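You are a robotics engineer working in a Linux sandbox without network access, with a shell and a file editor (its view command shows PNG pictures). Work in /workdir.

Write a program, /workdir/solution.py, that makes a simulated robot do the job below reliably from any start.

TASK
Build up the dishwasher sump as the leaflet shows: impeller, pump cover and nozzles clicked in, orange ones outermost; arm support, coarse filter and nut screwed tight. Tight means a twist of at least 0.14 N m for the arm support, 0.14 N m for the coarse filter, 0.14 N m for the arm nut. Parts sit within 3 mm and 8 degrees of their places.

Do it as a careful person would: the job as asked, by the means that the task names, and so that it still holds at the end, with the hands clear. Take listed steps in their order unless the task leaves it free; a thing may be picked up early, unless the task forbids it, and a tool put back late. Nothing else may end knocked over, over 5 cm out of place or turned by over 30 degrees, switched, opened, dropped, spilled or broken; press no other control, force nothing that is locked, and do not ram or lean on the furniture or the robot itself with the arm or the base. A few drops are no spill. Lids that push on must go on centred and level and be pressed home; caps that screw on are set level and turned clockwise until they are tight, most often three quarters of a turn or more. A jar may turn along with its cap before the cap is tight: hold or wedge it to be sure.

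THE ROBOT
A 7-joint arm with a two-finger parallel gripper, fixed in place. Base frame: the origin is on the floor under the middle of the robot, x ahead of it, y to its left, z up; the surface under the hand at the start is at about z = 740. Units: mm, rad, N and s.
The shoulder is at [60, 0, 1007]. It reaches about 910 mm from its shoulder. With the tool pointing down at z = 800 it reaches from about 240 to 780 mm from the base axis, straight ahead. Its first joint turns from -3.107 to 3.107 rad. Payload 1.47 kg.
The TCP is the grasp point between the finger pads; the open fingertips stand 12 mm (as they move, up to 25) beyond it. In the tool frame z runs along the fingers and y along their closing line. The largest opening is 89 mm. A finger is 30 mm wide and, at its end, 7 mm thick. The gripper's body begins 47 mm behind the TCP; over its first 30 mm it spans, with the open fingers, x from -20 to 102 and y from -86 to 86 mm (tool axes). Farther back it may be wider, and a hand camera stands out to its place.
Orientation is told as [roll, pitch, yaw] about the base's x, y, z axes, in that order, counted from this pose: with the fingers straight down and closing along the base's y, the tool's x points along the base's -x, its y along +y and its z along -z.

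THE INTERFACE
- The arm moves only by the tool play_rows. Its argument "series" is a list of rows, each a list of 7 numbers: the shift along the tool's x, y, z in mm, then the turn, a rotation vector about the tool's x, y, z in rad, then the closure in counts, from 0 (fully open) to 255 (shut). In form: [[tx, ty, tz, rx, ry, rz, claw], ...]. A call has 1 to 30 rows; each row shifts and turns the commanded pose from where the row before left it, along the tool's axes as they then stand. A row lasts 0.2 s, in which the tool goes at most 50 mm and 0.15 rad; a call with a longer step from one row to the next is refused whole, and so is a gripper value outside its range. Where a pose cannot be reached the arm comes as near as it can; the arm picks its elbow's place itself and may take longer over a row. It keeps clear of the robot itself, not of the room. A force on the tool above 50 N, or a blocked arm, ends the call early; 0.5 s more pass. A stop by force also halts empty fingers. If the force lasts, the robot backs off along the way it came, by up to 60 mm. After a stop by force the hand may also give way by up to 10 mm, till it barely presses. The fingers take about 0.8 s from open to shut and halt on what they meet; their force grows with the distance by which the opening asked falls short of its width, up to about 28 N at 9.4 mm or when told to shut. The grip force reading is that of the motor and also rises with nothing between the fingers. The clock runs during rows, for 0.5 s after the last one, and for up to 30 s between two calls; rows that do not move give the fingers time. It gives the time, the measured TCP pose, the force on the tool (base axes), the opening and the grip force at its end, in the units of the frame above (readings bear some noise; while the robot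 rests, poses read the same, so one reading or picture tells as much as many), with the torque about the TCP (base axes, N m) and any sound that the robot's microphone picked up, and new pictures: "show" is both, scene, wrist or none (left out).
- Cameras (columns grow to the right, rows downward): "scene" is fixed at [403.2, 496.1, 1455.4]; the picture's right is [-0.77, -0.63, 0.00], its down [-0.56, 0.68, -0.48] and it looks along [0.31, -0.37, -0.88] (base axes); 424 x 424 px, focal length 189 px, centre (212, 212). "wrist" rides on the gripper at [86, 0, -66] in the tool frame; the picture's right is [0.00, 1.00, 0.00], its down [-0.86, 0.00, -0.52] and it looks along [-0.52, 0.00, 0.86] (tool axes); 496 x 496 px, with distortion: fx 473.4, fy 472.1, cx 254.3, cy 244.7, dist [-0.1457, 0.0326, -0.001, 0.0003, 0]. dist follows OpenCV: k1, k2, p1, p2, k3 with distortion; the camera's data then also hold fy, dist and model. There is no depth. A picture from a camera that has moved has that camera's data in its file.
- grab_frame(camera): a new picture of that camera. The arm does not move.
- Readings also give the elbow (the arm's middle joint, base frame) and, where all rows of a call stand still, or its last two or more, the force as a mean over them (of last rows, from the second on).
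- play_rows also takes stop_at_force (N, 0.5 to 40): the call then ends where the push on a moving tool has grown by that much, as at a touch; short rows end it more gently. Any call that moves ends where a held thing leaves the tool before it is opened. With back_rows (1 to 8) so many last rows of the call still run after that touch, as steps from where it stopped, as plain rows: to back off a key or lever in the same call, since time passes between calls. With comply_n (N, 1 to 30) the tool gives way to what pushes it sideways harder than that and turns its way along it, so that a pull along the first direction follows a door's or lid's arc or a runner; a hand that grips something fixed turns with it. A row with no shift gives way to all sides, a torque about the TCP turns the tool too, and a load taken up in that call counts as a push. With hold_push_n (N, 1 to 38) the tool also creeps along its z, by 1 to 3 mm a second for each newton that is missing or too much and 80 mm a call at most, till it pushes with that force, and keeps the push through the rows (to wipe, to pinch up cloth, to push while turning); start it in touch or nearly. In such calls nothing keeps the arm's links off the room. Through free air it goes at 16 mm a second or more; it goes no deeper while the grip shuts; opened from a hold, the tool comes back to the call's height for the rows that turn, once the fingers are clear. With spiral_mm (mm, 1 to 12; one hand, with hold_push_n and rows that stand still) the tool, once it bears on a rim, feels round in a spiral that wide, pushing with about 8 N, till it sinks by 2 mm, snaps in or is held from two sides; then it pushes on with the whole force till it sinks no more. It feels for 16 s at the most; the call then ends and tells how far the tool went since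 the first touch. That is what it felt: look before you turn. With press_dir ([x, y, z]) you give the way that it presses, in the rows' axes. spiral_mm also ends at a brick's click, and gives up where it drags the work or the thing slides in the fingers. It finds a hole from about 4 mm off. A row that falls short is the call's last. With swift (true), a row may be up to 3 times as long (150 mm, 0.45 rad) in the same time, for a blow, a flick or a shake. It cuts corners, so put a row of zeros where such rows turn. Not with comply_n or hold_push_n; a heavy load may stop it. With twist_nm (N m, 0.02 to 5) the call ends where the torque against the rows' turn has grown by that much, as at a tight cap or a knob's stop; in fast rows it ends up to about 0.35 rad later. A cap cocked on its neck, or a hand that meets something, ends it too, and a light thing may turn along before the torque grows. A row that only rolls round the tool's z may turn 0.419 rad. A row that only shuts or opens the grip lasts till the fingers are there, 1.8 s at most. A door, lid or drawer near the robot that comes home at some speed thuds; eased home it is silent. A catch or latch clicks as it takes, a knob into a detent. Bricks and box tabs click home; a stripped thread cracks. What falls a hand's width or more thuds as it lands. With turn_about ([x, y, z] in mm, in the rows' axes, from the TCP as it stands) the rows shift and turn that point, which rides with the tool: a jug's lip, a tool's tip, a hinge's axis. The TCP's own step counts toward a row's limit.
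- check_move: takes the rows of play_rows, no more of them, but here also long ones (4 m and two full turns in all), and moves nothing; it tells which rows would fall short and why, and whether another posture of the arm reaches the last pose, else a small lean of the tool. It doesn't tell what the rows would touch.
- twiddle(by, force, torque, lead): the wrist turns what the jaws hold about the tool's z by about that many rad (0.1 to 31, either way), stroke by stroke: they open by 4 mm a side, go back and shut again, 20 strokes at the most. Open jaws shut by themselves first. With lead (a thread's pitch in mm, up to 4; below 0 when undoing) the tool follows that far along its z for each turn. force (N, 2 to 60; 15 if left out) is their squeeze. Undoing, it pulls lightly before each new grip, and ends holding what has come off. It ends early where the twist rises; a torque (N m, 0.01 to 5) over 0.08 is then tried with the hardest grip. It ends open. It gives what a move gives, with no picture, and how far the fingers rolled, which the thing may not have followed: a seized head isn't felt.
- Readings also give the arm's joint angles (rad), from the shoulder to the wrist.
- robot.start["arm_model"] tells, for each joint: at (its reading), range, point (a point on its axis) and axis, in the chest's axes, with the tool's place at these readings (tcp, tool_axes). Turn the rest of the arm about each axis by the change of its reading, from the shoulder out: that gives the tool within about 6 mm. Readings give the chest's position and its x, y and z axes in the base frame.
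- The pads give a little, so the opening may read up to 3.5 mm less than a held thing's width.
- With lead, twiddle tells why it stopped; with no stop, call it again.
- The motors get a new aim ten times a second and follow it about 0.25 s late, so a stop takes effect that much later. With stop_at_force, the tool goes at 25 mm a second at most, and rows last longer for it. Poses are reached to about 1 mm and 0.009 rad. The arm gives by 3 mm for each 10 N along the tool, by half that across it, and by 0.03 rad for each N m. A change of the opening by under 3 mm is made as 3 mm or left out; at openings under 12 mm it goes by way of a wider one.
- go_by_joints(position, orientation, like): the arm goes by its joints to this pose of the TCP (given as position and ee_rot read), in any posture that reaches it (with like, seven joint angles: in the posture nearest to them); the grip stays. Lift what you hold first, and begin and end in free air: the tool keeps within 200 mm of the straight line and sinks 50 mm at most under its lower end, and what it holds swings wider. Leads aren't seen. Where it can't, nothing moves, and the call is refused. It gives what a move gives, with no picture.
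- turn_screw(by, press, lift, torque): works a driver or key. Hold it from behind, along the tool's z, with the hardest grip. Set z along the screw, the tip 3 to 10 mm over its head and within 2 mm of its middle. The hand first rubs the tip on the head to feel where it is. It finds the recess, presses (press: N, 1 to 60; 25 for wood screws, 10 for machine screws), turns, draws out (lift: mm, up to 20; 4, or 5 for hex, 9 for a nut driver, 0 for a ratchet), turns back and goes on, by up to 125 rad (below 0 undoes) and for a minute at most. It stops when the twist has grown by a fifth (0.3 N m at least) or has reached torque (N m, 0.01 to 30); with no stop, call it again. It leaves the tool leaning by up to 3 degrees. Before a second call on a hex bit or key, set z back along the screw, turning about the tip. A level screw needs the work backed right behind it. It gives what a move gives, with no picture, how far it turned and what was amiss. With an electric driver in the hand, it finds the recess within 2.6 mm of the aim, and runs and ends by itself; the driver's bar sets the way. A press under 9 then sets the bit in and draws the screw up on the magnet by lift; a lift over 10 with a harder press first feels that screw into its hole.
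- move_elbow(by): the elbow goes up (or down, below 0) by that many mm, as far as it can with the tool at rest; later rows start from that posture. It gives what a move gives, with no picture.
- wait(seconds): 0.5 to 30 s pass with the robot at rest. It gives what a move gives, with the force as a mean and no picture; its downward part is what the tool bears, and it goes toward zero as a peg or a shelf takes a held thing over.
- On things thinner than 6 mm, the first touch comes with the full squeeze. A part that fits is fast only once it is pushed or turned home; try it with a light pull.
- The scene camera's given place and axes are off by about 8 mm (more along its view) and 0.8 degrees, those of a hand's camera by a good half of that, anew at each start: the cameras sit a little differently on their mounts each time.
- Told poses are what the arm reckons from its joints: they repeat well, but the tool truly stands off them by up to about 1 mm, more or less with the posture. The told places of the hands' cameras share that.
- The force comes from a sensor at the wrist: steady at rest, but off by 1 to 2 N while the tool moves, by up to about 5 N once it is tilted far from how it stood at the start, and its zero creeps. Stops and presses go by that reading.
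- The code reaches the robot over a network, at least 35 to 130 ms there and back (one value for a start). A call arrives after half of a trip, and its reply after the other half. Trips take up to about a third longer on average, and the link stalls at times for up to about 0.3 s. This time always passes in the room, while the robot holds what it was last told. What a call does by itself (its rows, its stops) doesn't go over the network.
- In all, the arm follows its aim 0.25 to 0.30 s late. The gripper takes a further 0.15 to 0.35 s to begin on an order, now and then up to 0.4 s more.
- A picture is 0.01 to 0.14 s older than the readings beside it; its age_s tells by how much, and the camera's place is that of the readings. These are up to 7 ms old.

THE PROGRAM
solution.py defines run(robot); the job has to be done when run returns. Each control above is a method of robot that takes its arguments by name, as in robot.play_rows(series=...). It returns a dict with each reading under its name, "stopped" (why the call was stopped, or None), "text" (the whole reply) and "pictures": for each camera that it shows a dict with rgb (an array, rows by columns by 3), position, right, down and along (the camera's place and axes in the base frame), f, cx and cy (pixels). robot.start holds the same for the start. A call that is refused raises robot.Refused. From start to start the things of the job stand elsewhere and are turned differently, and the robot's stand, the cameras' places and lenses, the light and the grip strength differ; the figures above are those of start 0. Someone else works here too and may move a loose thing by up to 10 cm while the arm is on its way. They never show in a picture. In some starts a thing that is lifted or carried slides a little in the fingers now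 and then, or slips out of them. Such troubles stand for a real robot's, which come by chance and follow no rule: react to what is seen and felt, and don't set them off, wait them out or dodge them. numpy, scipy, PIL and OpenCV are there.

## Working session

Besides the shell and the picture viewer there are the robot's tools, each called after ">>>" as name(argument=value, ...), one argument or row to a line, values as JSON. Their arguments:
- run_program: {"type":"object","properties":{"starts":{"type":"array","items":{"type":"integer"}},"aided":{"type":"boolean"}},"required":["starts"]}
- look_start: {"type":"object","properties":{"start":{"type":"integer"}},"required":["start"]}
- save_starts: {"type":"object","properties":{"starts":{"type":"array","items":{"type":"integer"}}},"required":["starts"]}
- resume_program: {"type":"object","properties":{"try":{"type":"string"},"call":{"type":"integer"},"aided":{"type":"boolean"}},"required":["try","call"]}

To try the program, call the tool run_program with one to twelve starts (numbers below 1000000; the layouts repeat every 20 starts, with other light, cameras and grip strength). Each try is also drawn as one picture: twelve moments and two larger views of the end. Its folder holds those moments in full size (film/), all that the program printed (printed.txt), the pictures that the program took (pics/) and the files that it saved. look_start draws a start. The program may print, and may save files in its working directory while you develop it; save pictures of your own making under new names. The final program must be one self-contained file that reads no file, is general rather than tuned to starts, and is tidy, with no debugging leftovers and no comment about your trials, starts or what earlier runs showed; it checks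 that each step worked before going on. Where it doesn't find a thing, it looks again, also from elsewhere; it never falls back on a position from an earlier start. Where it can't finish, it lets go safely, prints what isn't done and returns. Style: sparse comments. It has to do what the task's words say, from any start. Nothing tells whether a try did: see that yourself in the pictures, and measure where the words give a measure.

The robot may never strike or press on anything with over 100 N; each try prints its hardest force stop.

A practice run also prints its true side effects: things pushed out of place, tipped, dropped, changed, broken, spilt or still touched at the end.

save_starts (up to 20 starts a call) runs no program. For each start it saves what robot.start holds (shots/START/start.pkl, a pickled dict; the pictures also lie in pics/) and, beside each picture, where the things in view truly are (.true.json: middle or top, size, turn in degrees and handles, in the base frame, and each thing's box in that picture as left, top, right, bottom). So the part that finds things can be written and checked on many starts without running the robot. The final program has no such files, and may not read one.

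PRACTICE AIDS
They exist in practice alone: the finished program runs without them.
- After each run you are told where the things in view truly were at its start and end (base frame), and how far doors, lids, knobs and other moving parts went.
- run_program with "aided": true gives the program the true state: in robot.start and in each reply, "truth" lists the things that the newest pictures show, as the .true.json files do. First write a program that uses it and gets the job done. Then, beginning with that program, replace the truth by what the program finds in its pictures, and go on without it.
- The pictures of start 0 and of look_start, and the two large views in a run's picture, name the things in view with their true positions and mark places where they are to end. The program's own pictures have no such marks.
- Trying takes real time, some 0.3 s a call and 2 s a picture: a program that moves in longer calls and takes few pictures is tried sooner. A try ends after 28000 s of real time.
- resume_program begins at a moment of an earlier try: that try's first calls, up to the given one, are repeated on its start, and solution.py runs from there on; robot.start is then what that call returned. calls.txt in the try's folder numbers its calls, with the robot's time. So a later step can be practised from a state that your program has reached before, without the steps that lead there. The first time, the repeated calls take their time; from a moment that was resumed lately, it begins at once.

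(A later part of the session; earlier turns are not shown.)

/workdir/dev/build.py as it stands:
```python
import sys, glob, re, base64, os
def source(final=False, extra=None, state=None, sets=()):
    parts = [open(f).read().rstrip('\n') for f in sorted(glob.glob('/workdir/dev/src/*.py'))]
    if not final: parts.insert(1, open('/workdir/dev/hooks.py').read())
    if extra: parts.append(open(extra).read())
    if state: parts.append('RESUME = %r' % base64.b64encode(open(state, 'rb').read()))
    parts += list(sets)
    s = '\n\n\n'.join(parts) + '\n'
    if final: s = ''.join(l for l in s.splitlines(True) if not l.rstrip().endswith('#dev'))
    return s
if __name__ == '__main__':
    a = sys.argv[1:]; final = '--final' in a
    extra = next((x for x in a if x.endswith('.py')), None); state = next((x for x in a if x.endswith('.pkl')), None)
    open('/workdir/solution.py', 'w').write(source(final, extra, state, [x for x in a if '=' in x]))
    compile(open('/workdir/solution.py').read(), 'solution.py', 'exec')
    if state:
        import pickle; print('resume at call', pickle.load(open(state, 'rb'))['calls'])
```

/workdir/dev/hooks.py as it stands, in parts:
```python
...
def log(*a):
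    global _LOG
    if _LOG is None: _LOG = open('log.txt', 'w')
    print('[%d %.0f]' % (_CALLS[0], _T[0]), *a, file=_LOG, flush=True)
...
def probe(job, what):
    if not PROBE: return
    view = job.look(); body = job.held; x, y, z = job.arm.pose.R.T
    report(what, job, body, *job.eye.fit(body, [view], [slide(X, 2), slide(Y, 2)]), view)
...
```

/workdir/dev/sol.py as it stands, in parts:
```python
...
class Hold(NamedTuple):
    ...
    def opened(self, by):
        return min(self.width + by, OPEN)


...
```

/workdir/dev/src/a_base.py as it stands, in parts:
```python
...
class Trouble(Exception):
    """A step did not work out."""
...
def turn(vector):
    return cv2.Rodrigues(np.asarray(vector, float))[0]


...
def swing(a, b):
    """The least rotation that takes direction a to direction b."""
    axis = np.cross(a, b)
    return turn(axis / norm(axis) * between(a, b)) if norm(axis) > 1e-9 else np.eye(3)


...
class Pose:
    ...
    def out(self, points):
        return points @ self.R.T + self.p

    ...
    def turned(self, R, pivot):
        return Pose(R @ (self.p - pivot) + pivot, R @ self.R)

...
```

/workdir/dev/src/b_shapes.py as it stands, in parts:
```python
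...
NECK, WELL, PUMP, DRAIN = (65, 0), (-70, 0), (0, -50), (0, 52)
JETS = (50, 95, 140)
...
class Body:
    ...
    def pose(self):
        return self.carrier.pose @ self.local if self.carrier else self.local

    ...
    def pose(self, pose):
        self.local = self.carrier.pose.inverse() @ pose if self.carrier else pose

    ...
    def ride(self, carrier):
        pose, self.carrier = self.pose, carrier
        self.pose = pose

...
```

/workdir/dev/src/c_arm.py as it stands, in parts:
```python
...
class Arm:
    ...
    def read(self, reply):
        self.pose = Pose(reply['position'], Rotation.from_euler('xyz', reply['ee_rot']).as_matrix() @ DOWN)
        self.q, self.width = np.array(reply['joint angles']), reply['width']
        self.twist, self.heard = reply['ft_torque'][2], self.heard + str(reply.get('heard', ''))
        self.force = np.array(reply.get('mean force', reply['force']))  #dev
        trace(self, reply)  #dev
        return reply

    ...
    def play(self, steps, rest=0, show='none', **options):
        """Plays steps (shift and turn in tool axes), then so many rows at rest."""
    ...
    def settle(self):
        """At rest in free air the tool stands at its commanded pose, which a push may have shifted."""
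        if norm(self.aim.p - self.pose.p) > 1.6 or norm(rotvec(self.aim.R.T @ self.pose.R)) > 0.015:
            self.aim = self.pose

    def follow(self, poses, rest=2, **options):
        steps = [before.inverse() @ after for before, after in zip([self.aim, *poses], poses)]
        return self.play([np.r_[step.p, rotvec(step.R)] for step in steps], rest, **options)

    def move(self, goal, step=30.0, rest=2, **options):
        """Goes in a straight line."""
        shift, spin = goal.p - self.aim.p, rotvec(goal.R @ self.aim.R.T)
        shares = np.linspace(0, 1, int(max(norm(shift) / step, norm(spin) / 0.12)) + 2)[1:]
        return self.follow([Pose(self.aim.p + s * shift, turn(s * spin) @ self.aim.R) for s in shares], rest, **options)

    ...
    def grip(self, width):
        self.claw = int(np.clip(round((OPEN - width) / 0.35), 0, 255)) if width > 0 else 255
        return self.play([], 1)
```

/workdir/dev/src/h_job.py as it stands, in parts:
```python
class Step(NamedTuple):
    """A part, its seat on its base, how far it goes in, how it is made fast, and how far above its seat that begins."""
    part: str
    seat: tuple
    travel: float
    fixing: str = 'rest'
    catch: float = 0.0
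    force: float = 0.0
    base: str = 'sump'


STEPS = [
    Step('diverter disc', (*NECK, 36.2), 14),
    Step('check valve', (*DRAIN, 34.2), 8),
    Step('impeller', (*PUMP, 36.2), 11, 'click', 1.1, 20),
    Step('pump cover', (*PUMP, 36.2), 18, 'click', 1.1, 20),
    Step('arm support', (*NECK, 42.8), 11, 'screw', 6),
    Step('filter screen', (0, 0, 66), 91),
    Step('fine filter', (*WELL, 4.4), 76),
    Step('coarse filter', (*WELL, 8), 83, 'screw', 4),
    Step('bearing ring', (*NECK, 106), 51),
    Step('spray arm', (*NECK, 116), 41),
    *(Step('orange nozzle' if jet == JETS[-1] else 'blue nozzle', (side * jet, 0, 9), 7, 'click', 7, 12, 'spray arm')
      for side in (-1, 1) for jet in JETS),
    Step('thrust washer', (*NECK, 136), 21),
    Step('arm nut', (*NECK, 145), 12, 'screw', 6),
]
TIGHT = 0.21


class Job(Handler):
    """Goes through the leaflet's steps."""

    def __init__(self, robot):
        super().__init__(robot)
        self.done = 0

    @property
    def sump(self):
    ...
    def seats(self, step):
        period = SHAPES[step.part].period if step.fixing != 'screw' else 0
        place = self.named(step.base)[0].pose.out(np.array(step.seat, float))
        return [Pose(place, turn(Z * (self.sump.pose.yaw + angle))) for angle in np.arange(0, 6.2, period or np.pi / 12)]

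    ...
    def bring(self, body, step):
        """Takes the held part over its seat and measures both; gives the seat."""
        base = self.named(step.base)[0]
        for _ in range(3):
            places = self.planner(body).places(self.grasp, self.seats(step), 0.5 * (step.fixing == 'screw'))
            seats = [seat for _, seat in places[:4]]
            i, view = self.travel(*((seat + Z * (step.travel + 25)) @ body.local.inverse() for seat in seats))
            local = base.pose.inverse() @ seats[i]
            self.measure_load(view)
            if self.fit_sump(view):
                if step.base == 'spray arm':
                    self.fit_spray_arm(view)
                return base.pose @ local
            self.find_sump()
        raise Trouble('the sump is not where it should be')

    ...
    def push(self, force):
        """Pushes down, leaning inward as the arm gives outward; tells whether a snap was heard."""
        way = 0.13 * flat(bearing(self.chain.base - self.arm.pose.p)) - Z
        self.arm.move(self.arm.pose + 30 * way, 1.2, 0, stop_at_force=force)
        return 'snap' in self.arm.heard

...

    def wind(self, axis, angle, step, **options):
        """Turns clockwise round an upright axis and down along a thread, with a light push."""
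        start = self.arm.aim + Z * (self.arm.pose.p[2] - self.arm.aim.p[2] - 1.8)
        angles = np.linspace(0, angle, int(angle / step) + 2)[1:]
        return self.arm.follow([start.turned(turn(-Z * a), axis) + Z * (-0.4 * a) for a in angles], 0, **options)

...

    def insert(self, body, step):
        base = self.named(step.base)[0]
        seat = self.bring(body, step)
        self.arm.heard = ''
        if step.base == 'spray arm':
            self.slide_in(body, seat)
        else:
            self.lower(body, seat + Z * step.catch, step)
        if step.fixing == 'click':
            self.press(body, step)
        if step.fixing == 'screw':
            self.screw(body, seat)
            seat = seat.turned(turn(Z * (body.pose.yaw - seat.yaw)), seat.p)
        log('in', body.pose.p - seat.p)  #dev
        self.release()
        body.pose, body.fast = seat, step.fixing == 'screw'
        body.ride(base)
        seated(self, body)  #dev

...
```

```bash
cd /workdir; n=$(grep -n "=== STEP 16" runs/020_start45/log.txt | cut -d: -f1); tail -n +$n runs/020_start45/log.txt | head -125 | cut -c1-210 | sed 's/play_ //; s/series.: //'
```

```text
[379 794] === STEP 16 thrust washer after call 379 cpu 10
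[379 794] route thrust washer [491.19 641.55 743.16] Hold(width=32, low=1.8, high=8, across=None) 20.0 2.7466130955631587 [379.46 503.85 739.16]
[380 798]    . {'1} p [524.8, 137.9, 940.4] F [ 0.1 -0.6 -0. ] T [0.09, 0.01, -0.01] w 46.7   
[380 798] way 2 811.3228664733147 [ 0.72  0.08 -0.44  2.04  0.04  1.03  0.12]
[381 802]    . {'15, 'show': 'wrist'} p [483.6, 630.0, 809.3] F [-0.1 -0.  -0. ] T [0.11, 0.03, 0.03] w 46.7   
[381 802] landed [-1.69 -1.34 -2.02]
[381 802] measure #130 thrust washer share 0.68 moved [0.62 0.05 0.  ] tool [0.34 0.51 0.12] rot [0. 0. 0.] ERR [-0.19 -0.4  -0.84] tilt 0.0/0.0 yaw 0.0/-33.0
[382 802]    . {'1} p [488.6, 636.0, 799.2] F [ 0.  -0.7  0.3] T [0.1, -0.02, 0.02] w 46.7   
[383 805]    . {'6, 'stop_at_force': 9} p [493.6, 644.2, 769.2] F [ 0.2 -0.6 -0. ] T [0.09, 0.02, 0.02] w 46.7   
[384 806]    . {'1} p [493.6, 644.5, 769.4] F [-0.  -0.6  0.7] T [0.1, 0.01, 0.02] w 31.9   
[385 807]    . {'1, 'show': 'wrist'} p [493.6, 644.3, 769.4] F [-0.  -0.2  2.2] T [0.12, 0.01, 0.03] w 31.9   
[385 807] closed #131 thrust washer share 0.57 moved [1.03 0.13 0.  ] tool [0.59 0.82 0.22] rot [0. 0. 0.] ERR [ 0.95  0.46 -0.84] tilt 0.0/0.0 yaw -0.0/-33.0
[386 808]    . {'3} p [493.5, 643.5, 808.9] F [ 0.  -0.6  0.3] T [0.08, -0.01, 0.01] w 31.9   
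[386 808] way 2 804.3997540993237 [ 1.    1.06 -0.05  0.99  0.09  0.74 -0.12]
[387 810]    . {'6, 'show': 'wrist'} p [380.8, 506.9, 804.2] F [-0.4 -1.4  0. ] T [0.11, 0.01, 0.02] w 31.9   
[387 810] landed [-0.34  0.09 -0.2 ]
[387 810] still #132 thrust washer share 0.58 moved [0.58 0.07 0.13] tool [ 0.38  0.46 -0.  ] rot [0. 0. 0.] ERR [ 0.67 -0.03 -0.9 ] tilt 0.1/0.0 yaw -0.0/-33.0
[387 810] slid #133 thrust washer share 0.62 moved [ 0.33 -0.21 -0.94] tool [-0.33  0.39  0.88] rot [0.   1.51 0.  ] ERR [ 0.42 -0.32 -1.96] tilt 1.4/0.0 yaw -0.0/-33.0
[388 811]    . {'1} p [380.7, 506.7, 781.3] F [-0.1 -0.7  0. ] T [0.1, -0.02, 0.01] w 31.9   
[389 813]    . {'8, 'stop_at_force': 3} p [381.3, 507.0, 769.4] F [ 0.1 -1.   0.8] T [0.11, -0.01, 0.02] w 31.9 STOP in row 7: the force on the tool chang  
[389 813] put down [0.71 0.21 0.14]
[390 814]    . {'1} p [381.3, 506.9, 769.3] F [-0.  -0.8  0.3] T [0.09, -0.02, 0.02] w 41.5   
[391 815]    . {'3} p [372.6, 493.4, 811.2] F [ 0.2 -0.7  0. ] T [0.1, 0.01, 0.02] w 41.5   
[391 815] route thrust washer [379.46 503.85 743.16] Hold(width=32, low=1.8, high=8, across=None) 0.0 1.6363159659785569 None
[392 817]    . {'1} p [372.8, 493.6, 811.2] F [ 0.2 -0.6  0. ] T [0.1, 0.02, 0.02] w 46.7   
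[392 817] way 2 810.5174091430894 [ 1.07  0.42 -0.07  2.1   0.12  0.27 -0.14]
[393 818]    . {'5, 'show': 'wrist'} p [378.9, 503.4, 810.6] F [-0.1 -0.7 -0.1] T [0.09, 0.01, -0.01] w 46.7   
[393 818] landed [-0.56 -0.45  0.08]
[393 818] measure #134 thrust washer share 0.62 moved [0.46 0.22 0.  ] tool [0.42 0.29 0.  ] rot [0. 0. 0.] ERR [-0.08  0.07 -0.84] tilt 0.0/0.0 yaw 0.0/-33.0
[394 819]    . {'1} p [379.4, 503.9, 796.6] F [-0.1 -0.4  0.2] T [0.07, -0.02, -0.01] w 46.7   
[395 821]    . {'6, 'stop_at_force': 9} p [379.4, 504.1, 765.5] F [ 0.  -0.7  0. ] T [0.13, 0.01, -0.01] w 46.7   
[396 823]    . {'1} p [379.4, 504.1, 765.6] F [ 0.  -0.8  0. ] T [0.12, 0.01, -0.01] w 31.9   
[397 824]    . {'1, 'show': 'wrist'} p [379.4, 504.1, 765.6] F [ 0.  -0.8  0. ] T [0.13, -0.01, -0.01] w 31.9   
[397 824] closed #135 thrust washer share 0.51 moved [0.05 0.03 0.  ] tool [0.05 0.03 0.  ] rot [0. 0. 0.] ERR [-0.4   0.31 -0.84] tilt 0.0/0.0 yaw -0.0/-33.0
[398 825]    . {'3} p [378.9, 504.0, 805.5] F [ 0.2 -0.6 -0.2] T [0.08, 0.02, -0.01] w 31.9   
[398 825] way 3 947.6008566874933 [ 1.07  0.61 -0.08  1.68  0.06  0.85 -0.08]
[399 830]    . {'21, 'show': 'wrist'} p [546.2, 2.1, 946.8] F [-0.1 -0.8 -0.3] T [0.07, 0.03, -0.01] w 31.9   
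[399 830] landed [-0.25 -0.21 -0.8 ]
[399 830] still #136 thrust washer share 0.51 moved [0.14 0.06 0.  ] tool [ 0.07 -0.13 -0.  ] rot [0. 0. 0.] ERR [-0.45  0.07 -0.64] tilt 0.2/0.0 yaw -96.1/-129.0
[399 830] slid #137 thrust washer share 0.60 moved [-0.69  0.69 -1.06] tool [-0.97 -0.15  1.06] rot [0.   0.63 0.  ] ERR [-1.27  0.7  -1.7 ] tilt 0.7/0.0 yaw -96.1/-129.0
[399 830] base #138 sump share 0.72 moved [ 0.08 -0.16  0.  ] tool [0.15 0.08 0.  ] rot [-0.    0.    0.05] ERR [-0.1   0.25 -0.34] tilt 0.0/0.0 yaw -81.4/-81.0
[400 832]    . {'2} p [546.2, 2.0, 928.1] F [-0.1 -0.6 -0.1] T [0.09, -0.02, -0.01] w 31.9   
[401 834]    . {'11, 'stop_at_force': 4} p [546.4, 1.8, 901.5] F [ 0.2 -0.3  0.7] T [0.08, 0.06, -0.01] w 31.9 STOP in row 10: the force on the tool chan  
[401 834] contact [ 0.1  -0.24 -0.1 ]
[402 835]    . {'3} p [546.5, 1.8, 901.5] F [ 0.2 -0.5  0.4] T [0.09, 0.08, -0.01] w 31.9   
[402 835] in [ 0.2  -0.24 -0.1 ]
[403 836]    . {'1} p [546.5, 1.8, 901.5] F [ 0.4 -0.6 -0.1] T [0.08, 0.05, -0.01] w 40.9   
[404 838]    . {'3} p [545.9, 1.5, 946.4] F [ 0.3 -0.7 -0.1] T [0.1, 0.05, -0.01] w 40.9   
[405 838]    . {'1, 'show': 'wrist'} p [546.4, 1.8, 946.4] F [ 0.1 -0.6 -0.1] T [0.07, 0.01, -0.02] w 40.9   
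[405 838] seated #139 thrust washer share 0.76 moved [-0.52  0.51 -1.57] tool [-0.73 -0.1   1.57] rot [0. 0. 0.] ERR [-0.89  0.49 -2.41] tilt 0.0/0.0 yaw -96.4/-130.0
[405 838] === STEP 17 arm nut after call 405 cpu 13
[405 838] route arm nut [345.33 637.53 746.81] Hold(width=31, low=2, high=12.3, across=None) 0.0 1.1423925604847742 None
[406 840]    . {'1} p [546.4, 1.8, 946.3] F [ 0.1 -0.6 -0.1] T [0.07, 0.02, -0.01] w 44.7   
[406 840] way 3 976.4997975001519 [ 0.64  0.09 -0.66  2.02  0.06  1.05  0.59]
[407 845]    . {'23, 'show': 'wrist'} p [345.1, 637.5, 811.3] F [-0.  -0.1 -0.1] T [0.11, 0.02, -0.01] w 44.7   
[407 845] landed [-0.23 -0.03  0.52]
[407 845] measure #140 arm nut share 0.57 moved [0.75 0.08 0.  ] tool [0.44 0.61 0.  ] rot [0. 0. 0.] ERR [ 0.08 -0.39 -1.19] tilt 0.0/0.0 yaw 0.0/-178.0
[408 846]    . {'1} p [346.3, 637.3, 797.4] F [ 0.1 -0.5  0.1] T [0.08, 0.01, -0.01] w 44.7   
[409 848]    . {'6, 'stop_at_force': 9} p [346.3, 637.3, 766.1] F [-0.1 -0.6  0. ] T [0.08, -0.03, -0.01] w 44.7   
[410 850]    . {'1} p [346.3, 637.3, 766.2] F [-0.1 -0.6  0.1] T [0.09, -0.01, -0.01] w 31.9   
[411 851]    . {'1, 'show': 'wrist'} p [346.3, 637.3, 766.2] F [-0.  -0.5  0.2] T [0.08, -0.02, -0.01] w 31.9   
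[411 851] closed #141 arm nut share 0.53 moved [ 0.49 -0.44  0.  ] tool [-0.14  0.64  0.  ] rot [0. 0. 0.] ERR [-0.14 -0.01 -1.19] tilt 0.0/0.0 yaw -0.0/-178.0
[412 852]    . {'3} p [346.1, 636.6, 806.4] F [-0.1 -0.7 -0.2] T [0.1, -0.02, -0.01] w 31.9   
[412 852] way 3 978.2 [ 1.18  1.02 -0.07  0.96  0.06  1.17  0.08]
[413 857]    . {'23, 'show': 'wrist'} p [545.8, 1.0, 949.1] F [ 0.3 -0.9 -0.6] T [0.11, 0.0, -0.01] w 31.9   
[413 857] landed [-0.93 -0.86  0.9 ]
[413 857] still #142 arm nut share 0.48 moved [ 0.99 -0.22 -0.01] tool [-0.79  0.64 -0.  ] rot [0. 0. 0.] ERR [ 0.6  -0.05 -2.29] tilt 0.3/0.0 yaw 68.5/-110.0
[413 857] slid #143 arm nut share 0.50 moved [ 0.95 -0.12  0.05] tool [-0.68  0.67 -0.06] rot [-0.    0.62  0.  ] ERR [ 0.56  0.05 -2.23] tilt 0.9/0.0 yaw 68.5/-110.0
[413 857] base #144 sump share 0.80 moved [-0.23  0.61  0.  ] tool [0.62 0.2  0.  ] rot [ 0.  -0.  -0.2] ERR [-0.33  0.86 -0.34] tilt 0.0/0.0 yaw -81.2/-81.0
[414 859]    . {'2} p [545.0, 1.9, 929.5] F [-0.2 -0.4 -0.4] T [0.07, -0.02, -0.01] w 31.9   
[415 860]    . {'7, 'stop_at_force': 4} p [545.7, 2.4, 918.4] F [ 0.5 -0.2  0.4] T [0.05, -0.03, 0.01] w 31.9 STOP in row 5: the force on the tool chang  
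[415 860] contact [-0.16 -0.25  1.2 ]
[416 862]    . {'3} p [545.7, 2.4, 918.4] F [ 0.5 -0.2  0.2] T [0.05, -0.02, 0.0] w 31.9   
[417 862]    . {'2} p [545.7, 2.4, 918.4] F [ 0.3 -0.2  0. ] T [0.06, 0.0, 0.0] w 31.9   
[418 869]    . {'29, 'twist_nm': 0.12} p [546.0, 2.4, 917.9] F [-1.2 -4.3  2.5] T [0.14, -0.01, 0.02] w 31.9   
[418 869] screw 0.035 [-1.16 -0.84  6.7 ] 0.02
[419 875]    . {'29, 'twist_nm': 0.12} p [546.0, 2.1, 917.1] F [-3.  -1.2  2.4] T [0.17, 0.11, 0.02] w 31.9   
[419 875] screw 2.33 [-0.63  0.18  5.89] 0.02
[420 877]    . {'1} p [547.5, 2.3, 917.4] F [-0.8 -0.9  0.5] T [0.08, 0.02, -0.01] w 40.9   
[421 877]    . {'1} p [546.2, 3.1, 918.4] F [ 0.1 -0.7  0.2] T [0.1, 0.01, -0.01] w 40.9   
[422 881]    . {'13} p [546.0, 3.0, 918.4] F [ 0.2 -0.9 -0.1] T [0.13, 0.03, -0.01] w 40.9   
[423 882]    . {'2} p [546.5, 4.2, 918.9] F [ 0.4 -0.7  0.1] T [0.1, 0.05, -0.01] w 40.9   
[424 883]    . {'1} p [545.5, 3.7, 918.5] F [-1.5 -1.   0.5] T [0.06, 0.06, -0.01] w 31.9   
[425 889]    . {'29, 'twist_nm': 0.12} p [547.4, 1.9, 917.9] F [-2.4 -2.1  0.4] T [-0.18, 0.13, 0.03] w 31.9   
[425 889] screw 0.326 [-0.02 -0.79  5.29] 0.03
[426 895]    . {'26, 'twist_nm': 0.12} p [545.2, 1.5, 917.6] F [-4.3 -2.4 -0.3] T [0.09, 0.05, 0.02] w 31.9   
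[426 895] screw 2.396 [-0.86 -0.38  4.99] 0.02
[427 896]    . {'1} p [546.5, 2.0, 918.7] F [-1.4 -0.9 -0.6] T [0.03, 0.0, -0.01] w 40.9   
[428 897]    . {'1} p [545.5, 1.0, 921.1] F [ 0.3 -0.4 -0.3] T [0.05, 0.04, -0.01] w 40.9   
[429 900]    . {'13} p [545.5, 1.5, 920.9] F [ 0.1 -0.5  0. ] T [0.09, 0.01, -0.01] w 40.9   
[430 902]    . {'2} p [546.5, 5.0, 917.6] F [-0.1 -0.6  0.1] T [0.09, -0.02, -0.01] w 40.9   
[431 903]    . {'1} p [545.9, 3.9, 917.6] F [-0.5 -0.6 -0. ] T [0.09, 0.0, 0.01] w 31.3   
[432 909]    . {'29, 'twist_nm': 0.12} p [548.0, 1.5, 917.1] F [-0.8 -3.5  2.3] T [-0.12, 0.1, 0.03] w 31.3   
[432 909] screw 0.405 [ 0.23 -0.06  4.49] 0.03
[433 915]    . {'25, 'twist_nm': 0.12} p [544.8, 0.9, 916.8] F [-3.  -2.6  3.3] T [0.13, 0.18, 0.03] w 31.3   
[433 915] screw 2.388 [-0.33 -1.11  4.19] 0.03
[434 916]    . {'1} p [544.8, 0.9, 916.8] F [-0.2 -0.8 -0.2] T [0.08, -0.03, 0.0] w 41.2   
[435 917]    . {'1} p [545.1, 1.9, 918.7] F [-0.1 -0.6 -0.4] T [0.09, -0.02, 0.0] w 41.2   
[436 921]    . {'13} p [545.7, 1.3, 918.7] F [-0.1 -0.4 -0.3] T [0.07, -0.02, -0.01] w 41.2   
[437 922]    . {'2} p [545.5, 5.0, 916.6] F [-0.2 -0.4 -0.3] T [0.07, -0.04, -0.01] w 41.2   
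[438 923]    . {'1} p [545.4, 4.9, 916.7] F [-0.2 -0.6 -0.2] T [0.07, 0.01, -0.02] w 31.3   
[439 930]    . {'29, 'twist_nm': 0.12} p [548.6, 0.9, 916.3] F [ 1.5 -3.5  2. ] T [0.15, -0.03, 0.02] w 31.3   
[439 930] screw 0.396 [-1.12 -0.29  3.78] 0.02
[440 936]    . {'26, 'twist_nm': 0.12} p [544.0, 0.4, 915.8] F [-1.6 -3.3  1.3] T [0.0, -0.17, -0.01] w 31.3   
[440 936] screw 2.4 [-0.12 -0.25  3.25] -0.01
[441 937]    . {'1} p [544.6, 1.2, 915.5] F [-0.6 -1.7  0.4] T [0.11, -0.03, -0.01] w 41.2   
[442 938]    . {'1} p [544.1, 0.5, 916.7] F [-0.2 -0.8 -0.2] T [0.11, -0.02, -0.01] w 41.2   
[443 941]    . {'13} p [544.3, 0.6, 917.4] F [-0.2 -0.8  0.1] T [0.12, -0.02, -0.01] w 41.2   
[444 942]    . {'2} p [545.3, 5.6, 916.2] F [-0.4 -0.8  0. ] T [0.12, -0.05, -0.01] w 41.2   
[445 943]    . {'1} p [545.1, 5.5, 916.2] F [-0.9 -0.8  0.1] T [0.09, -0.01, -0.02] w 31.6   
[446 950]    . {'29, 'twist_nm': 0.12} p [549.4, 0.8, 915.9] F [-1.1 -0.9  2.5] T [0.04, -0.04, 0.01] w 31.6   
[446 950] screw 0.4 [-0.56 -0.81  2.96] 0.01
[447 955]    . {'26, 'twist_nm': 0.12} p [543.3, -0.3, 915.4] F [-0.9  0.3 -0.3] T [0.08, -0.03, 0.01] w 31.6   
[447 955] screw 2.396 [-1.11 -0.31  2.45] 0.01
[448 957]    . {'1} p [543.4, -0.3, 915.4] F [-0.3 -0.2 -0.2] T [0.07, -0.02, -0.01] w 40.9   
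[449 958]    . {'1} p [542.8, -1.2, 917.3] F [-0.2 -0.6 -0.2] T [0.09, -0.03, -0.01] w 40.9   
[450 961]    . {'13} p [543.3, -1.3, 917.0] F [-0.5 -0.7  0. ] T [0.11, -0.07, -0.01] w 40.9   
[451 962]    . {'2} p [545.3, 6.8, 915.3] F [-0.2 -0.7  0. ] T [0.11, -0.03, 0.0] w 40.9   
[452 963]    . {'1} p [544.4, 7.3, 915.2] F [ 0.2 -0.6  0.1] T [0.11, 0.0, -0.01] w 30.7   
[453 970]    . {'29, 'twist_nm': 0.12} p [551.2, 0.1, 914.9] F [-1.8 -0.8  2.1] T [-0.01, -0.01, 0.02] w 30.7   
[453 970] screw 0.394 [ 0.02 -0.04  2.17] 0.02
[454 976]    . {'26, 'twist_nm': 0.12} p [542.5, -1.5, 914.5] F [-5.8 -1.3  2.3] T [0.02, -0.07, 0.03] w 30.7   
[454 976] screw 2.396 [-0.37 -1.1   1.71] 0.03
[455 977]    . {'1} p [542.3, -1.5, 914.4] F [ 0.  -0.6 -0.1] T [0.08, 0.02, -0.01] w 41.2   
[456 978]    . {'1} p [544.5, -2.0, 916.4] F [-0.3 -0.5 -0.4] T [0.08, -0.04, -0.01] w 41.2   
```

```bash
cd /workdir; n=$(grep -n "^\[456 " runs/020_start45/log.txt | head -1 | cut -d: -f1); tail -n +$n runs/020_start45/log.txt | grep -v "'series': 1}\|'series': 13}" | head -75 | cut -c1-170 | sed 's/play_ //; s/series.: //'; cat runs/020_start45/printed.txt | tail -5; ls runs/020_start45 | head -20
```

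```text
[458 982]    . {'2} p [543.8, 7.5, 915.0] F [-0.2 -0.6 -0.1] T [0.09, -0.02, -0.01] w 41.2   
[460 990]    . {'29, 'twist_nm': 0.12} p [551.4, -0.2, 914.4] F [-2.6 -0.4  3.5] T [0.07, -0.05, 0.03] w 31.3   
[460 990] screw 0.408 [-1.11 -0.3   1.03] 0.03
[461 996]    . {'25, 'twist_nm': 0.12} p [541.9, -1.8, 914.0] F [ 1.4  2.2 -0.3] T [-0.08, -0.12, 0.02] w 31.3   
[461 996] screw 2.384 [-0.11 -0.11  0.61] 0.02
[465 1002]    . {'2} p [542.8, 9.2, 912.9] F [ 0.1 -0.8  0. ] T [0.11, 0.01, 0.0] w 41.2   
[467 1010]    . {'29, 'twist_nm': 0.12} p [553.2, -0.8, 913.0] F [ 4.7 -3.7  1.5] T [0.15, -0.27, 0.03] w 30.7   
[467 1010] screw 0.396 [-0.8  -1.21  0.3 ] 0.03
[468 1016]    . {'26, 'twist_nm': 0.12} p [540.4, -3.0, 912.5] F [-0.7 -2.6  1.7] T [-0.08, -0.21, 0.01] w 30.7   
[468 1016] screw 2.395 [-1.17  0.07 -0.23] 0.01
[472 1023]    . {'2} p [540.9, 12.0, 912.0] F [-0.2 -0.8  0. ] T [0.12, -0.04, -0.01] w 41.2   
[474 1032]    . {'29, 'twist_nm': 0.12} p [555.7, -2.0, 912.4] F [ 7.4 -2.7  0.6] T [-0.06, -0.04, 0.0] w 31.6   
[474 1032] screw 0.414 [ 0.27 -0.55 -0.74] 0.0
[475 1037]    . {'25, 'twist_nm': 0.12} p [538.6, -4.8, 911.7] F [ 1.1 -3.2  1.4] T [0.14, 0.04, -0.01] w 31.6   
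[475 1037] screw 2.379 [-0.78 -0.82 -1.4 ] -0.01
[479 1044]    . {'2} p [539.1, 13.5, 910.2] F [ 0.  -1.1  0.2] T [0.16, 0.0, 0.0] w 41.5   
[481 1056]    . {'29, 'twist_nm': 0.12} p [557.3, -2.3, 909.9] F [ 1.  -0.6  0.6] T [0.08, -0.04, -0.04] w 31.6 STOP in row 28: the torque grew by the amou
[481 1056] screw 0.215 [-2.74 -4.25 -1.98] -0.04
[482 1056]    . {'2} p [557.2, -2.8, 909.9] F [-1.2 -1.1  4.2] T [0.06, 0.09, 0.02] w 31.6   
[482 1056] tighten 0.255 [-2.85 -4.21 -1.95] 0.02
[483 1058]    . {'2} p [557.3, -3.3, 909.9] F [-1.4 -0.9  4.2] T [0.11, 0.07, 0.04] w 31.6   
[483 1058] tighten 0.291 [-2.73 -4.11 -1.93] 0.04
[484 1058]    . {'2} p [557.2, -3.9, 909.9] F [-3.2 -1.7  4.9] T [0.06, 0.05, 0.05] w 31.6   
[484 1058] tighten 0.332 [-2.77 -4.14 -1.92] 0.05
[485 1060]    . {'2} p [557.0, -4.3, 910.0] F [-3.2 -2.1  4.8] T [0.15, 0.05, 0.06] w 31.6   
[485 1060] tighten 0.372 [-2.82 -4.14 -1.85] 0.06
[486 1060]    . {'2} p [556.7, -5.0, 909.9] F [-3.1 -2.1  4.6] T [0.14, 0.07, 0.05] w 31.6   
[486 1060] tighten 0.414 [-3.02 -4.2  -1.93] 0.05
[487 1062]    . {'2} p [556.4, -5.4, 910.0] F [-2.1 -2.2  4.6] T [0.12, 0.08, 0.04] w 31.6   
[487 1062] tighten 0.456 [-3.06 -4.12 -1.89] 0.04
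[488 1063]    . {'2} p [556.1, -5.8, 909.8] F [-3.1 -2.3  4.8] T [0.15, 0.09, 0.06] w 31.6   
[488 1063] tighten 0.49 [-3.25 -4.   -2.06] 0.06
[489 1064]    . {'2} p [555.8, -6.3, 909.8] F [-1.7 -2.6  4.3] T [0.1, 0.02, 0.05] w 31.6   
[489 1064] tighten 0.531 [-3.36 -3.99 -2.06] 0.05
[490 1065]    . {'2} p [555.5, -7.2, 910.0] F [-1.2 -2.6  4.3] T [0.11, 0.05, 0.06] w 31.6   
[490 1065] tighten 0.565 [-3.38 -4.28 -1.87] 0.06
[491 1066]    . {'2} p [555.3, -7.6, 909.9] F [-1.7 -3.1  4.3] T [0.14, 0.02, 0.07] w 31.6   
[491 1066] tighten 0.609 [-3.46 -4.25 -1.93] 0.07
[492 1067]    . {'2} p [555.0, -7.9, 909.8] F [-1.9 -3.1  4.4] T [0.19, 0.01, 0.07] w 31.6   
[492 1067] tighten 0.646 [-3.45 -4.05 -2.05] 0.07
[493 1068]    . {'2} p [554.6, -8.4, 909.8] F [-3.6 -3.7  4.9] T [0.08, 0.01, 0.09] w 31.6   
[493 1068] tighten 0.689 [-3.55 -4.02 -2.05] 0.09
[494 1069]    . {'2} p [554.3, -8.9, 909.9] F [-3.4 -3.7  4.7] T [0.11, -0.01, 0.09] w 31.6   
[494 1069] tighten 0.731 [-3.56 -4.01 -1.94] 0.09
[495 1070]    . {'2} p [553.9, -9.3, 909.9] F [-3.2 -3.5  4.7] T [0.09, 0.01, 0.09] w 31.6   
[495 1070] tighten 0.77 [-3.7  -3.99 -1.92] 0.09
[496 1074]    . {'21, 'twist_nm': 0.12} p [533.3, -8.1, 909.4] F [-11.2  -8.2   6.7] T [-0.04, -0.01, 0.05] w 31.6   
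[496 1074] screw 2.405 [-4.99 -0.38 -2.55] 0.05
[500 1081]    . {'2} p [539.8, 20.2, 909.1] F [-0.5 -0.8  0. ] T [0.12, -0.08, 0.0] w 41.2   
[502 1091]    . {'29, 'twist_nm': 0.12} p [563.1, -7.9, 907.7] F [ 5.4 -3.7  0.4] T [0.09, -0.21, 0.05] w 28.1   
[502 1091] screw 0.405 [ 0.95 -1.21 -3.72] 0.05
[503 1097]    . {'25, 'twist_nm': 0.12} p [528.2, -12.6, 907.8] F [-7.1 -5.5  5.2] T [0.06, -0.04, 0.03] w 28.1   
[503 1097] screw 2.396 [-3.95 -5.18 -3.94] 0.03
[507 1104]    . {'3} p [536.4, 26.3, 906.4] F [-0.3 -0.8 -0.3] T [0.12, -0.05, -0.01] w 40.9   
[509 1107]    . {'29, 'twist_nm': 0.12} p [540.9, 28.9, 906.1] F [-0.6 -0.2  0.4] T [0.08, -0.03, 0.0] w 0.0 STOP in row 3: the held thing left the tool; t
[509 1107] screw -1.682 [-4.32 -5.7  -4.33] 0.0
[510 1108]    . {'2} p [541.4, 28.9, 906.1] F [-0.5 -0.3  0.3] T [0.07, -0.03, 0.0] w 0.0 STOP in row 2: the held thing left the tool; the commanded pose i
[510 1108] tighten -1.653 [-4.81 -5.73 -4.33] 0.0
[511 1109]    . {'2} p [542.5, 28.7, 906.0] F [-1.8 -1.9  3.7] T [0.12, -0.02, 0.01] w 0.0   
[511 1109] tighten -1.616 [-4.85 -5.92 -4.43] 0.01
[512 1110]    . {'2} p [543.2, 28.6, 905.7] F [-2.  -1.5  3.9] T [0.07, 0.04, 0.01] w 0.0   
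[512 1110] tighten -1.576 [-5.37 -5.96 -4.74] 0.01
[513 1111]    . {'2} p [544.1, 28.5, 905.8] F [-2.4 -1.7  4.1] T [0.13, 0.03, 0.01] w 0.0   
[513 1111] tighten -1.536 [-5.83 -5.9  -4.69] 0.01
[514 1112]    . {'2} p [545.0, 28.5, 905.7] F [-2.2 -1.5  4. ] T [0.11, 0.03, 0.02] w 0.0   
[514 1112] tighten -1.497 [-6.2  -5.74 -4.79] 0.02
[515 1113]    . {'2} p [546.4, 28.2, 905.5] F [-2.  -1.8  4. ] T [0.15, 0.0, 0.01] w 0.0   
[515 1113] tighten -1.461 [-6.2  -5.73 -5.09] 0.01
[516 1114]    . {'2} p [547.3, 28.2, 905.5] F [-2.1 -1.8  3.9] T [0.14, -0.04, 0.01] w 0.0   
[516 1114] tighten -1.428 [-6.38 -5.45 -5.15] 0.01
[517 1115]    . {'2} p [548.8, 28.2, 905.6] F [-1.4 -2.5  3.6] T [0.16, -0.02, 0.02] w 0.0   
[517 1115] tighten -1.375 [-6.06 -5.34 -4.84] 0.02
[518 1116]    . {'2} p [549.6, 28.4, 905.4] F [-1.6 -2.   3.6] T [0.08, -0.03, 0.01] w 0.0   
[518 1116] tighten -1.34 [-6.62 -4.65 -5.16] 0.01
[519 1117]    . {'2} p [550.3, 28.0, 905.2] F [-2.7 -2.   4.1] T [0.15, 0.0, 0.02] w 0.0   
Stopped, as the spray arm is not where it should be. Not done: the last check
calls.txt
film
film.png
log.txt
o085.pkl
o085_measure_bluenozzle.jpg
o086.pkl
o086_closed_bluenozzle.jpg
o087.pkl
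o087_still_bluenozzle.jpg
o088.pkl
o088_slid_bluenozzle.jpg
o089.pkl
o089_base_sump.jpg
o090.pkl
o090_base_sprayarm.jpg
o091.pkl
o091_base_sprayarm.jpg
o092.pkl
o092_seated_bluenozzle.jpg
```

```bash
cd /workdir/dev/src; python3 - <<'E'
s=open('h_job.py').read()
a=s.index('class Step'); b=s.index('class Job')
s=s[:a]+'''class Step(NamedTuple):
    """A part, its seat on its base and how far it goes in. From its catch on, it clicks in by force or is screwed."""
    part: str
    seat: tuple
    travel: float
    catch: float = 0.0
    force: float = 0.0
    pitch: float = 0.0
    base: str = 'sump'


STEPS = [
    Step('diverter disc', (*NECK, 36.2), 14),
    Step('check valve', (*DRAIN, 34.2), 8),
    Step('impeller', (*PUMP, 36.2), 11, 1.1, force=20),
    Step('pump cover', (*PUMP, 36.2), 18, 1.1, force=20),
    Step('arm support', (*NECK, 42.8), 11, 6, pitch=3),
    Step('filter screen', (0, 0, 66), 91),
    Step('fine filter', (*WELL, 4.4), 76),
    Step('coarse filter', (*WELL, 8), 83, 4, pitch=4),
    Step('bearing ring', (*NECK, 106), 51),
    Step('spray arm', (*NECK, 116), 41),
    *(Step('orange nozzle' if jet == JETS[-1] else 'blue nozzle', (side * jet, 0, 9), 7, 7, force=12, base='spray arm')
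      for side in (-1, 1) for jet in JETS),
    Step('thrust washer', (*NECK, 136), 21),
    Step('arm nut', (*NECK, 145), 12, 7, pitch=1),
]
TIGHT = 0.21


'''+s[b:]
s=s.replace("if step.fixing != 'screw' else 0","if not step.pitch else 0").replace("0.5 * (step.fixing == 'screw')","0.5 * bool(step.pitch)")
s=s.replace("if step.fixing == 'click':","if step.force:").replace("if step.fixing == 'screw':\n            self.screw(body, seat)","if step.pitch:\n            self.screw(body, seat, step)").replace("seat, step.fixing == 'screw'","seat, bool(step.pitch)")
a=s.index('    def wind'); b=s.index('    def insert')
s=s[:a]+'''    def wind(self, seat, angle, pitch, **options):
        """Turns clockwise round the seat and down along its thread, with a light push."""
        start = self.arm.aim + Z * (self.arm.pose.p[2] - self.arm.aim.p[2] - 1.8)
        angles = np.linspace(0, angle, int(angle / 0.08) + 2)[1:]
        poses = [start.turned(turn(-Z * a), seat.p) + Z * (-pitch * a / (2 * np.pi)) for a in angles]
        stopped = self.arm.follow(poses, 0, **options)['stopped']
        if self.arm.width < self.grasp.hold.width - 5:
            raise Trouble(f'the fingers lost the {self.held.name}')
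        return stopped

    def screw(self, body, seat, step):
        """Turns the part, stroke by stroke, until it is tight."""
        self.arm.play([], 2)
        slack = self.arm.twist
        for _ in range(int(8 + 5 * step.catch / step.pitch)):
            if self.arm.q[6] > 2.3:
                self.regrip(body, seat)
            stopped = self.wind(seat, min(2.4 - self.arm.q[6], 2.3), step.pitch, twist_nm=0.12)
            log('screw', self.arm.q[6], body.pose.p - seat.p, self.arm.twist - slack)  #dev
            for _ in range(14 if stopped or self.arm.twist > slack + 0.1 else 0):
                self.wind(seat, 0.04, step.pitch)
                log('tighten', self.arm.q[6], body.pose.p - seat.p, self.arm.twist - slack)  #dev
                if self.arm.twist > slack + TIGHT:
                    return
        raise Trouble(f'the {body.name} did not get tight')

    def regrip(self, body, seat):
        """Lets go of the part, turns back and takes it again, centred on its seat."""
        keyed = bool(body.shape.period)
        back = np.pi if keyed else 4.3
        body.ride(None)
        body.pose = Pose([*seat.p[:2], max(body.pose.p[2], seat.p[2])], turn(Z * body.pose.yaw))
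        tool = Pose(body.pose.out(self.grasp.tool.p), turn(Z * back) @ swing(self.arm.pose.axis, -Z) @ self.arm.pose.R)
        self.arm.grip(self.grasp.hold.opened(46 if keyed else 10))
        self.arm.move(Pose(tool.p, self.arm.pose.R), rest=0)
        self.arm.play(np.tile([0, 0, 0, 0, 0, -back / 12], (12, 1)), 1)
        self.arm.settle()
        self.arm.move(tool, rest=1)
        self.arm.grip(0)
        body.ride(self.arm)
        probe(self, 'regrip')  #dev

'''+s[b:]
open('h_job.py','w').write(s)
E
grep -n "fixing" *.py ../hooks.py ../mock.py; cd /workdir; python3 dev/build.py runs/016_start45/state11.pkl
```

```text
resume at call 268
```

>>> resume_program(
  try="016_start45",
  call=268,
  aided=true,
)

```text
start 45: the program ran to its end; ended at 1056 s after 224 calls; force stops 0; side effects: none; picture: runs/021_start45/film.png
truly, at the start (base frame, mm): dishwasher sump middle [537.0, 66.0, 776.0], turned -81.0 degrees; check valve middle [613.0, -154.0, 752.0], turned -86.0 degrees; diverter disc middle [429.0, -190.0, 748.0], turned 166.0 degrees; filter screen middle [582.0, 405.0, 748.0], turned -92.0 degrees; fine filter middle [602.0, -334.0, 783.0], turned -74.0 degrees; bearing ring middle [309.0, 325.0, 745.0], turned -148.0 degrees; spray arm middle [377.0, 110.0, 750.0], turned -89.0 degrees; pump impeller middle [516.0, -169.0, 749.0], turned -97.0 degrees; pump cover middle [312.0, -169.0, 752.0], turned 149.0 degrees; arm support middle [699.0, -205.0, 765.0], turned -156.0 degrees; coarse filter middle [442.0, -349.0, 774.0], turned 141.0 degrees
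truly, at the end (base frame, mm): dishwasher sump middle [537.0, 66.0, 776.0], turned -81.0 degrees; filter screen middle [537.0, 67.0, 814.0], turned -81.0 degrees; fine filter middle [526.0, 136.0, 787.0], turned -36.0 degrees; spray arm middle [547.0, 2.0, 866.0], turned -80.0 degrees; thrust washer middle [547.0, 2.0, 880.0], turned -144.0 degrees; arm support middle [547.0, 2.0, 839.0], turned -36.0 degrees; coarse filter middle [526.0, 136.0, 799.0], turned -36.0 degrees; orange nozzle middle [522.0, 139.0, 875.0], turned 24.0 degrees; blue nozzle middle [530.0, 95.0, 875.0], turned 134.0 degrees; blue nozzle middle [563.0, -92.0, 875.0], turned -140.0 degrees; blue nozzle middle [555.0, -47.0, 875.0], turned 162.0 degrees; blue nozzle middle [538.0, 51.0, 875.0], turned -86.0 degrees; arm nut middle [547.0, 2.0, 893.0], turned -99.0 degrees
```

```bash
cd /workdir; d=$(ls -d runs/021*); n=$(grep -n "=== STEP 17" $d/log.txt | cut -d: -f1); grep "TROUBLE\|\] in " $d/log.txt | cut -c1-200; tail -n +$n $d/log.txt | grep -v "  \. " | cut -c1-200
```

```text
[283 618] in [-0.03  0.42 -2.44]
[313 669] in [-0.91  0.53 -7.03]
[340 724] in [-0.79 -0.16 -0.57]
[358 759] in [-0.18  0.11 -4.65]
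[376 794] in [-0.57  0.51 -6.76]
[402 841] in [ 0.36  0.21 -0.4 ]
[486 1048] in [-0.41 -0.68 -0.7 ]
[405 844] === STEP 17 arm nut after call 405 cpu 17
[405 844] route arm nut [345.33 637.53 746.81] Hold(width=31, low=2, high=12.3, across=None) 0.0 1.1423925604847742 None
[406 846] way 3 975.5993475023267 [ 0.67  0.1  -0.69  2.01  0.08  1.06  0.84]
[407 851] landed [0.17 0.27 0.72]
[407 851] measure #140 arm nut share 0.55 moved [0.6  0.39 0.  ] tool [0.64 0.32 0.  ] rot [0. 0. 0.] ERR [-0.07 -0.08 -1.19] tilt 0.0/0.0 yaw 0.0/-178.0
[411 857] closed #141 arm nut share 0.54 moved [ 0.46 -0.24  0.  ] tool [0.02 0.52 0.  ] rot [0. 0. 0.] ERR [ 0.43 -0.34 -1.19] tilt 0.0/0.0 yaw -0.0/-178.0
[412 858] way 3 977.8997766842704 [ 1.17  1.03 -0.04  0.94  0.04  1.18  0.09]
[413 864] landed [-1.33 -0.23  0.4 ]
[413 864] still #142 arm nut share 0.49 moved [ 0.78 -0.33  0.  ] tool [-0.75  0.4   0.  ] rot [0. 0. 0.] ERR [ 0.14  0.48 -1.78] tilt 0.2/0.0 yaw 68.8/-109.0
[413 864] slid #143 arm nut share 0.51 moved [ 1.1  -0.66 -0.41] tool [-1.2   0.44  0.41] rot [-0.    0.31 -0.  ] ERR [ 0.46  0.15 -2.19] tilt 0.3/0.0 yaw 68.8/-109.0
[413 864] base #144 sump share 0.78 moved [-0.2   0.49  0.  ] tool [0.51 0.15 0.  ] rot [-0.    0.   -0.08] ERR [-0.48  0.77 -0.34] tilt 0.0/0.0 yaw -81.2/-81.0
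[415 867] contact [ 0.06 -0.26  0.01]
[418 876] screw 0.045 [-0.64 -0.87  6.7 ] 0.03
[419 882] screw 2.314 [-0.4   0.04  5.91] 0.03
[425 890] regrip #145 arm nut share 0.55 moved [ 0.45 -0.42  0.  ] tool [-0.56  0.26  0.  ] rot [0. 0. 0.] ERR [-0.15  0.14 -2.28] tilt 0.1/0.0 yaw 165.4/-13.0
[426 897] screw 0.342 [-0.58 -1.12  5.41] 0.03
[427 903] screw 2.382 [-0.99  0.12  5.01] 0.04
[433 911] regrip #146 arm nut share 0.53 moved [ 0.57 -0.31  0.  ] tool [-0.48  0.43  0.  ] rot [0. 0. 0.] ERR [ 0.08  0.23 -2.18] tilt 0.0/0.0 yaw -84.2/97.0
[434 918] screw 0.396 [-0.64 -0.75  4.4 ] 0.03
[435 924] screw 2.384 [-0.74  0.07  4.1 ] 0.03
[441 932] regrip #147 arm nut share 0.47 moved [ 0.36 -0.44  0.  ] tool [-0.53  0.2  -0.  ] rot [0. 0. 0.] ERR [-0.13  0.1  -2.08] tilt 0.0/0.0 yaw 29.2/-150.0
[442 939] screw 0.398 [-0.29 -1.03  3.71] 0.03
[443 944] screw 2.389 [-0.9  -0.19  3.11] 0.02
[449 953] regrip #148 arm nut share 0.49 moved [ 0.78 -0.72  0.  ] tool [-0.93  0.5   0.  ] rot [0. 0. 0.] ERR [ 0.28 -0.18 -2.08] tilt 0.0/0.0 yaw 142.5/-35.0
[450 960] screw 0.4 [-0.34 -1.05  2.61] 0.03
[451 965] screw 2.381 [-1.12 -0.16  2.41] 0.03
[457 974] regrip #149 arm nut share 0.48 moved [ 0.47 -0.5   0.  ] tool [-0.63  0.28 -0.  ] rot [0. 0. 0.] ERR [-0.02  0.04 -1.77] tilt 0.0/0.0 yaw -103.6/79.0
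[458 981] screw 0.389 [-0.2  -0.58  1.81] 0.02
[459 986] screw 2.395 [-0.86 -0.2   1.42] 0.03
[465 995] regrip #150 arm nut share 0.50 moved [ 0.58 -0.6   0.  ] tool [-0.76  0.35 -0.  ] rot [0. 0. 0.] ERR [ 0.08 -0.06 -1.77] tilt 0.0/0.0 yaw 9.4/-167.0
[466 1002] screw 0.405 [-0.18 -0.92  1.02] 0.04
[467 1007] screw 2.388 [-0.99 -0.31  0.72] 0.03
[473 1015] regrip #151 arm nut share 0.54 moved [ 0.56 -0.35  0.  ] tool [-0.51  0.42 -0.  ] rot [0. 0. 0.] ERR [ 0.07  0.19 -2.46] tilt 0.0/0.0 yaw 123.4/-54.0
[474 1022] screw 0.387 [ 0.03 -0.6   0.42] 0.04
[475 1028] screw 2.395 [-0.68 -0.04 -0.07] 0.03
[481 1036] regrip #152 arm nut share 0.55 moved [ 0.65 -0.06  0.  ] tool [-0.26  0.59 -0.  ] rot [0. 0. 0.] ERR [ 0.15  0.48 -2.19] tilt 0.0/0.0 yaw -123.6/59.0
[482 1044] screw 0.4 [-0.32 -0.75 -0.6 ] 0.03
[483 1046] screw 0.798 [-0.48 -0.73 -0.7 ] -0.15
[484 1046] tighten 0.833 [-0.43 -0.67 -0.71] 0.14
[485 1047] tighten 0.869 [-0.43 -0.74 -0.71] 0.19
[486 1048] tighten 0.908 [-0.41 -0.68 -0.7 ] 0.21000000000000002
[486 1048] in [-0.41 -0.68 -0.7 ]
[489 1052] seated #153 arm nut share 0.58 moved [ 0.49 -1.21  0.64] tool [ 1.26  0.36 -0.63] rot [0. 0. 0.] ERR [-0.   -0.67 -0.55] tilt 0.0/0.0 yaw 75.4/-99.0
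[489 1052] === STEP 18 end after call 489 cpu 19
[491 1054] base #154 spray arm share 0.65 moved [-0.46  0.34  0.17] tool [-0.56  0.15 -0.17] rot [ 0.03 -0.05  0.2 ] ERR [-0.45  0.26  0.23] tilt 0.2/0.0 yaw 100.1/-80.0
```

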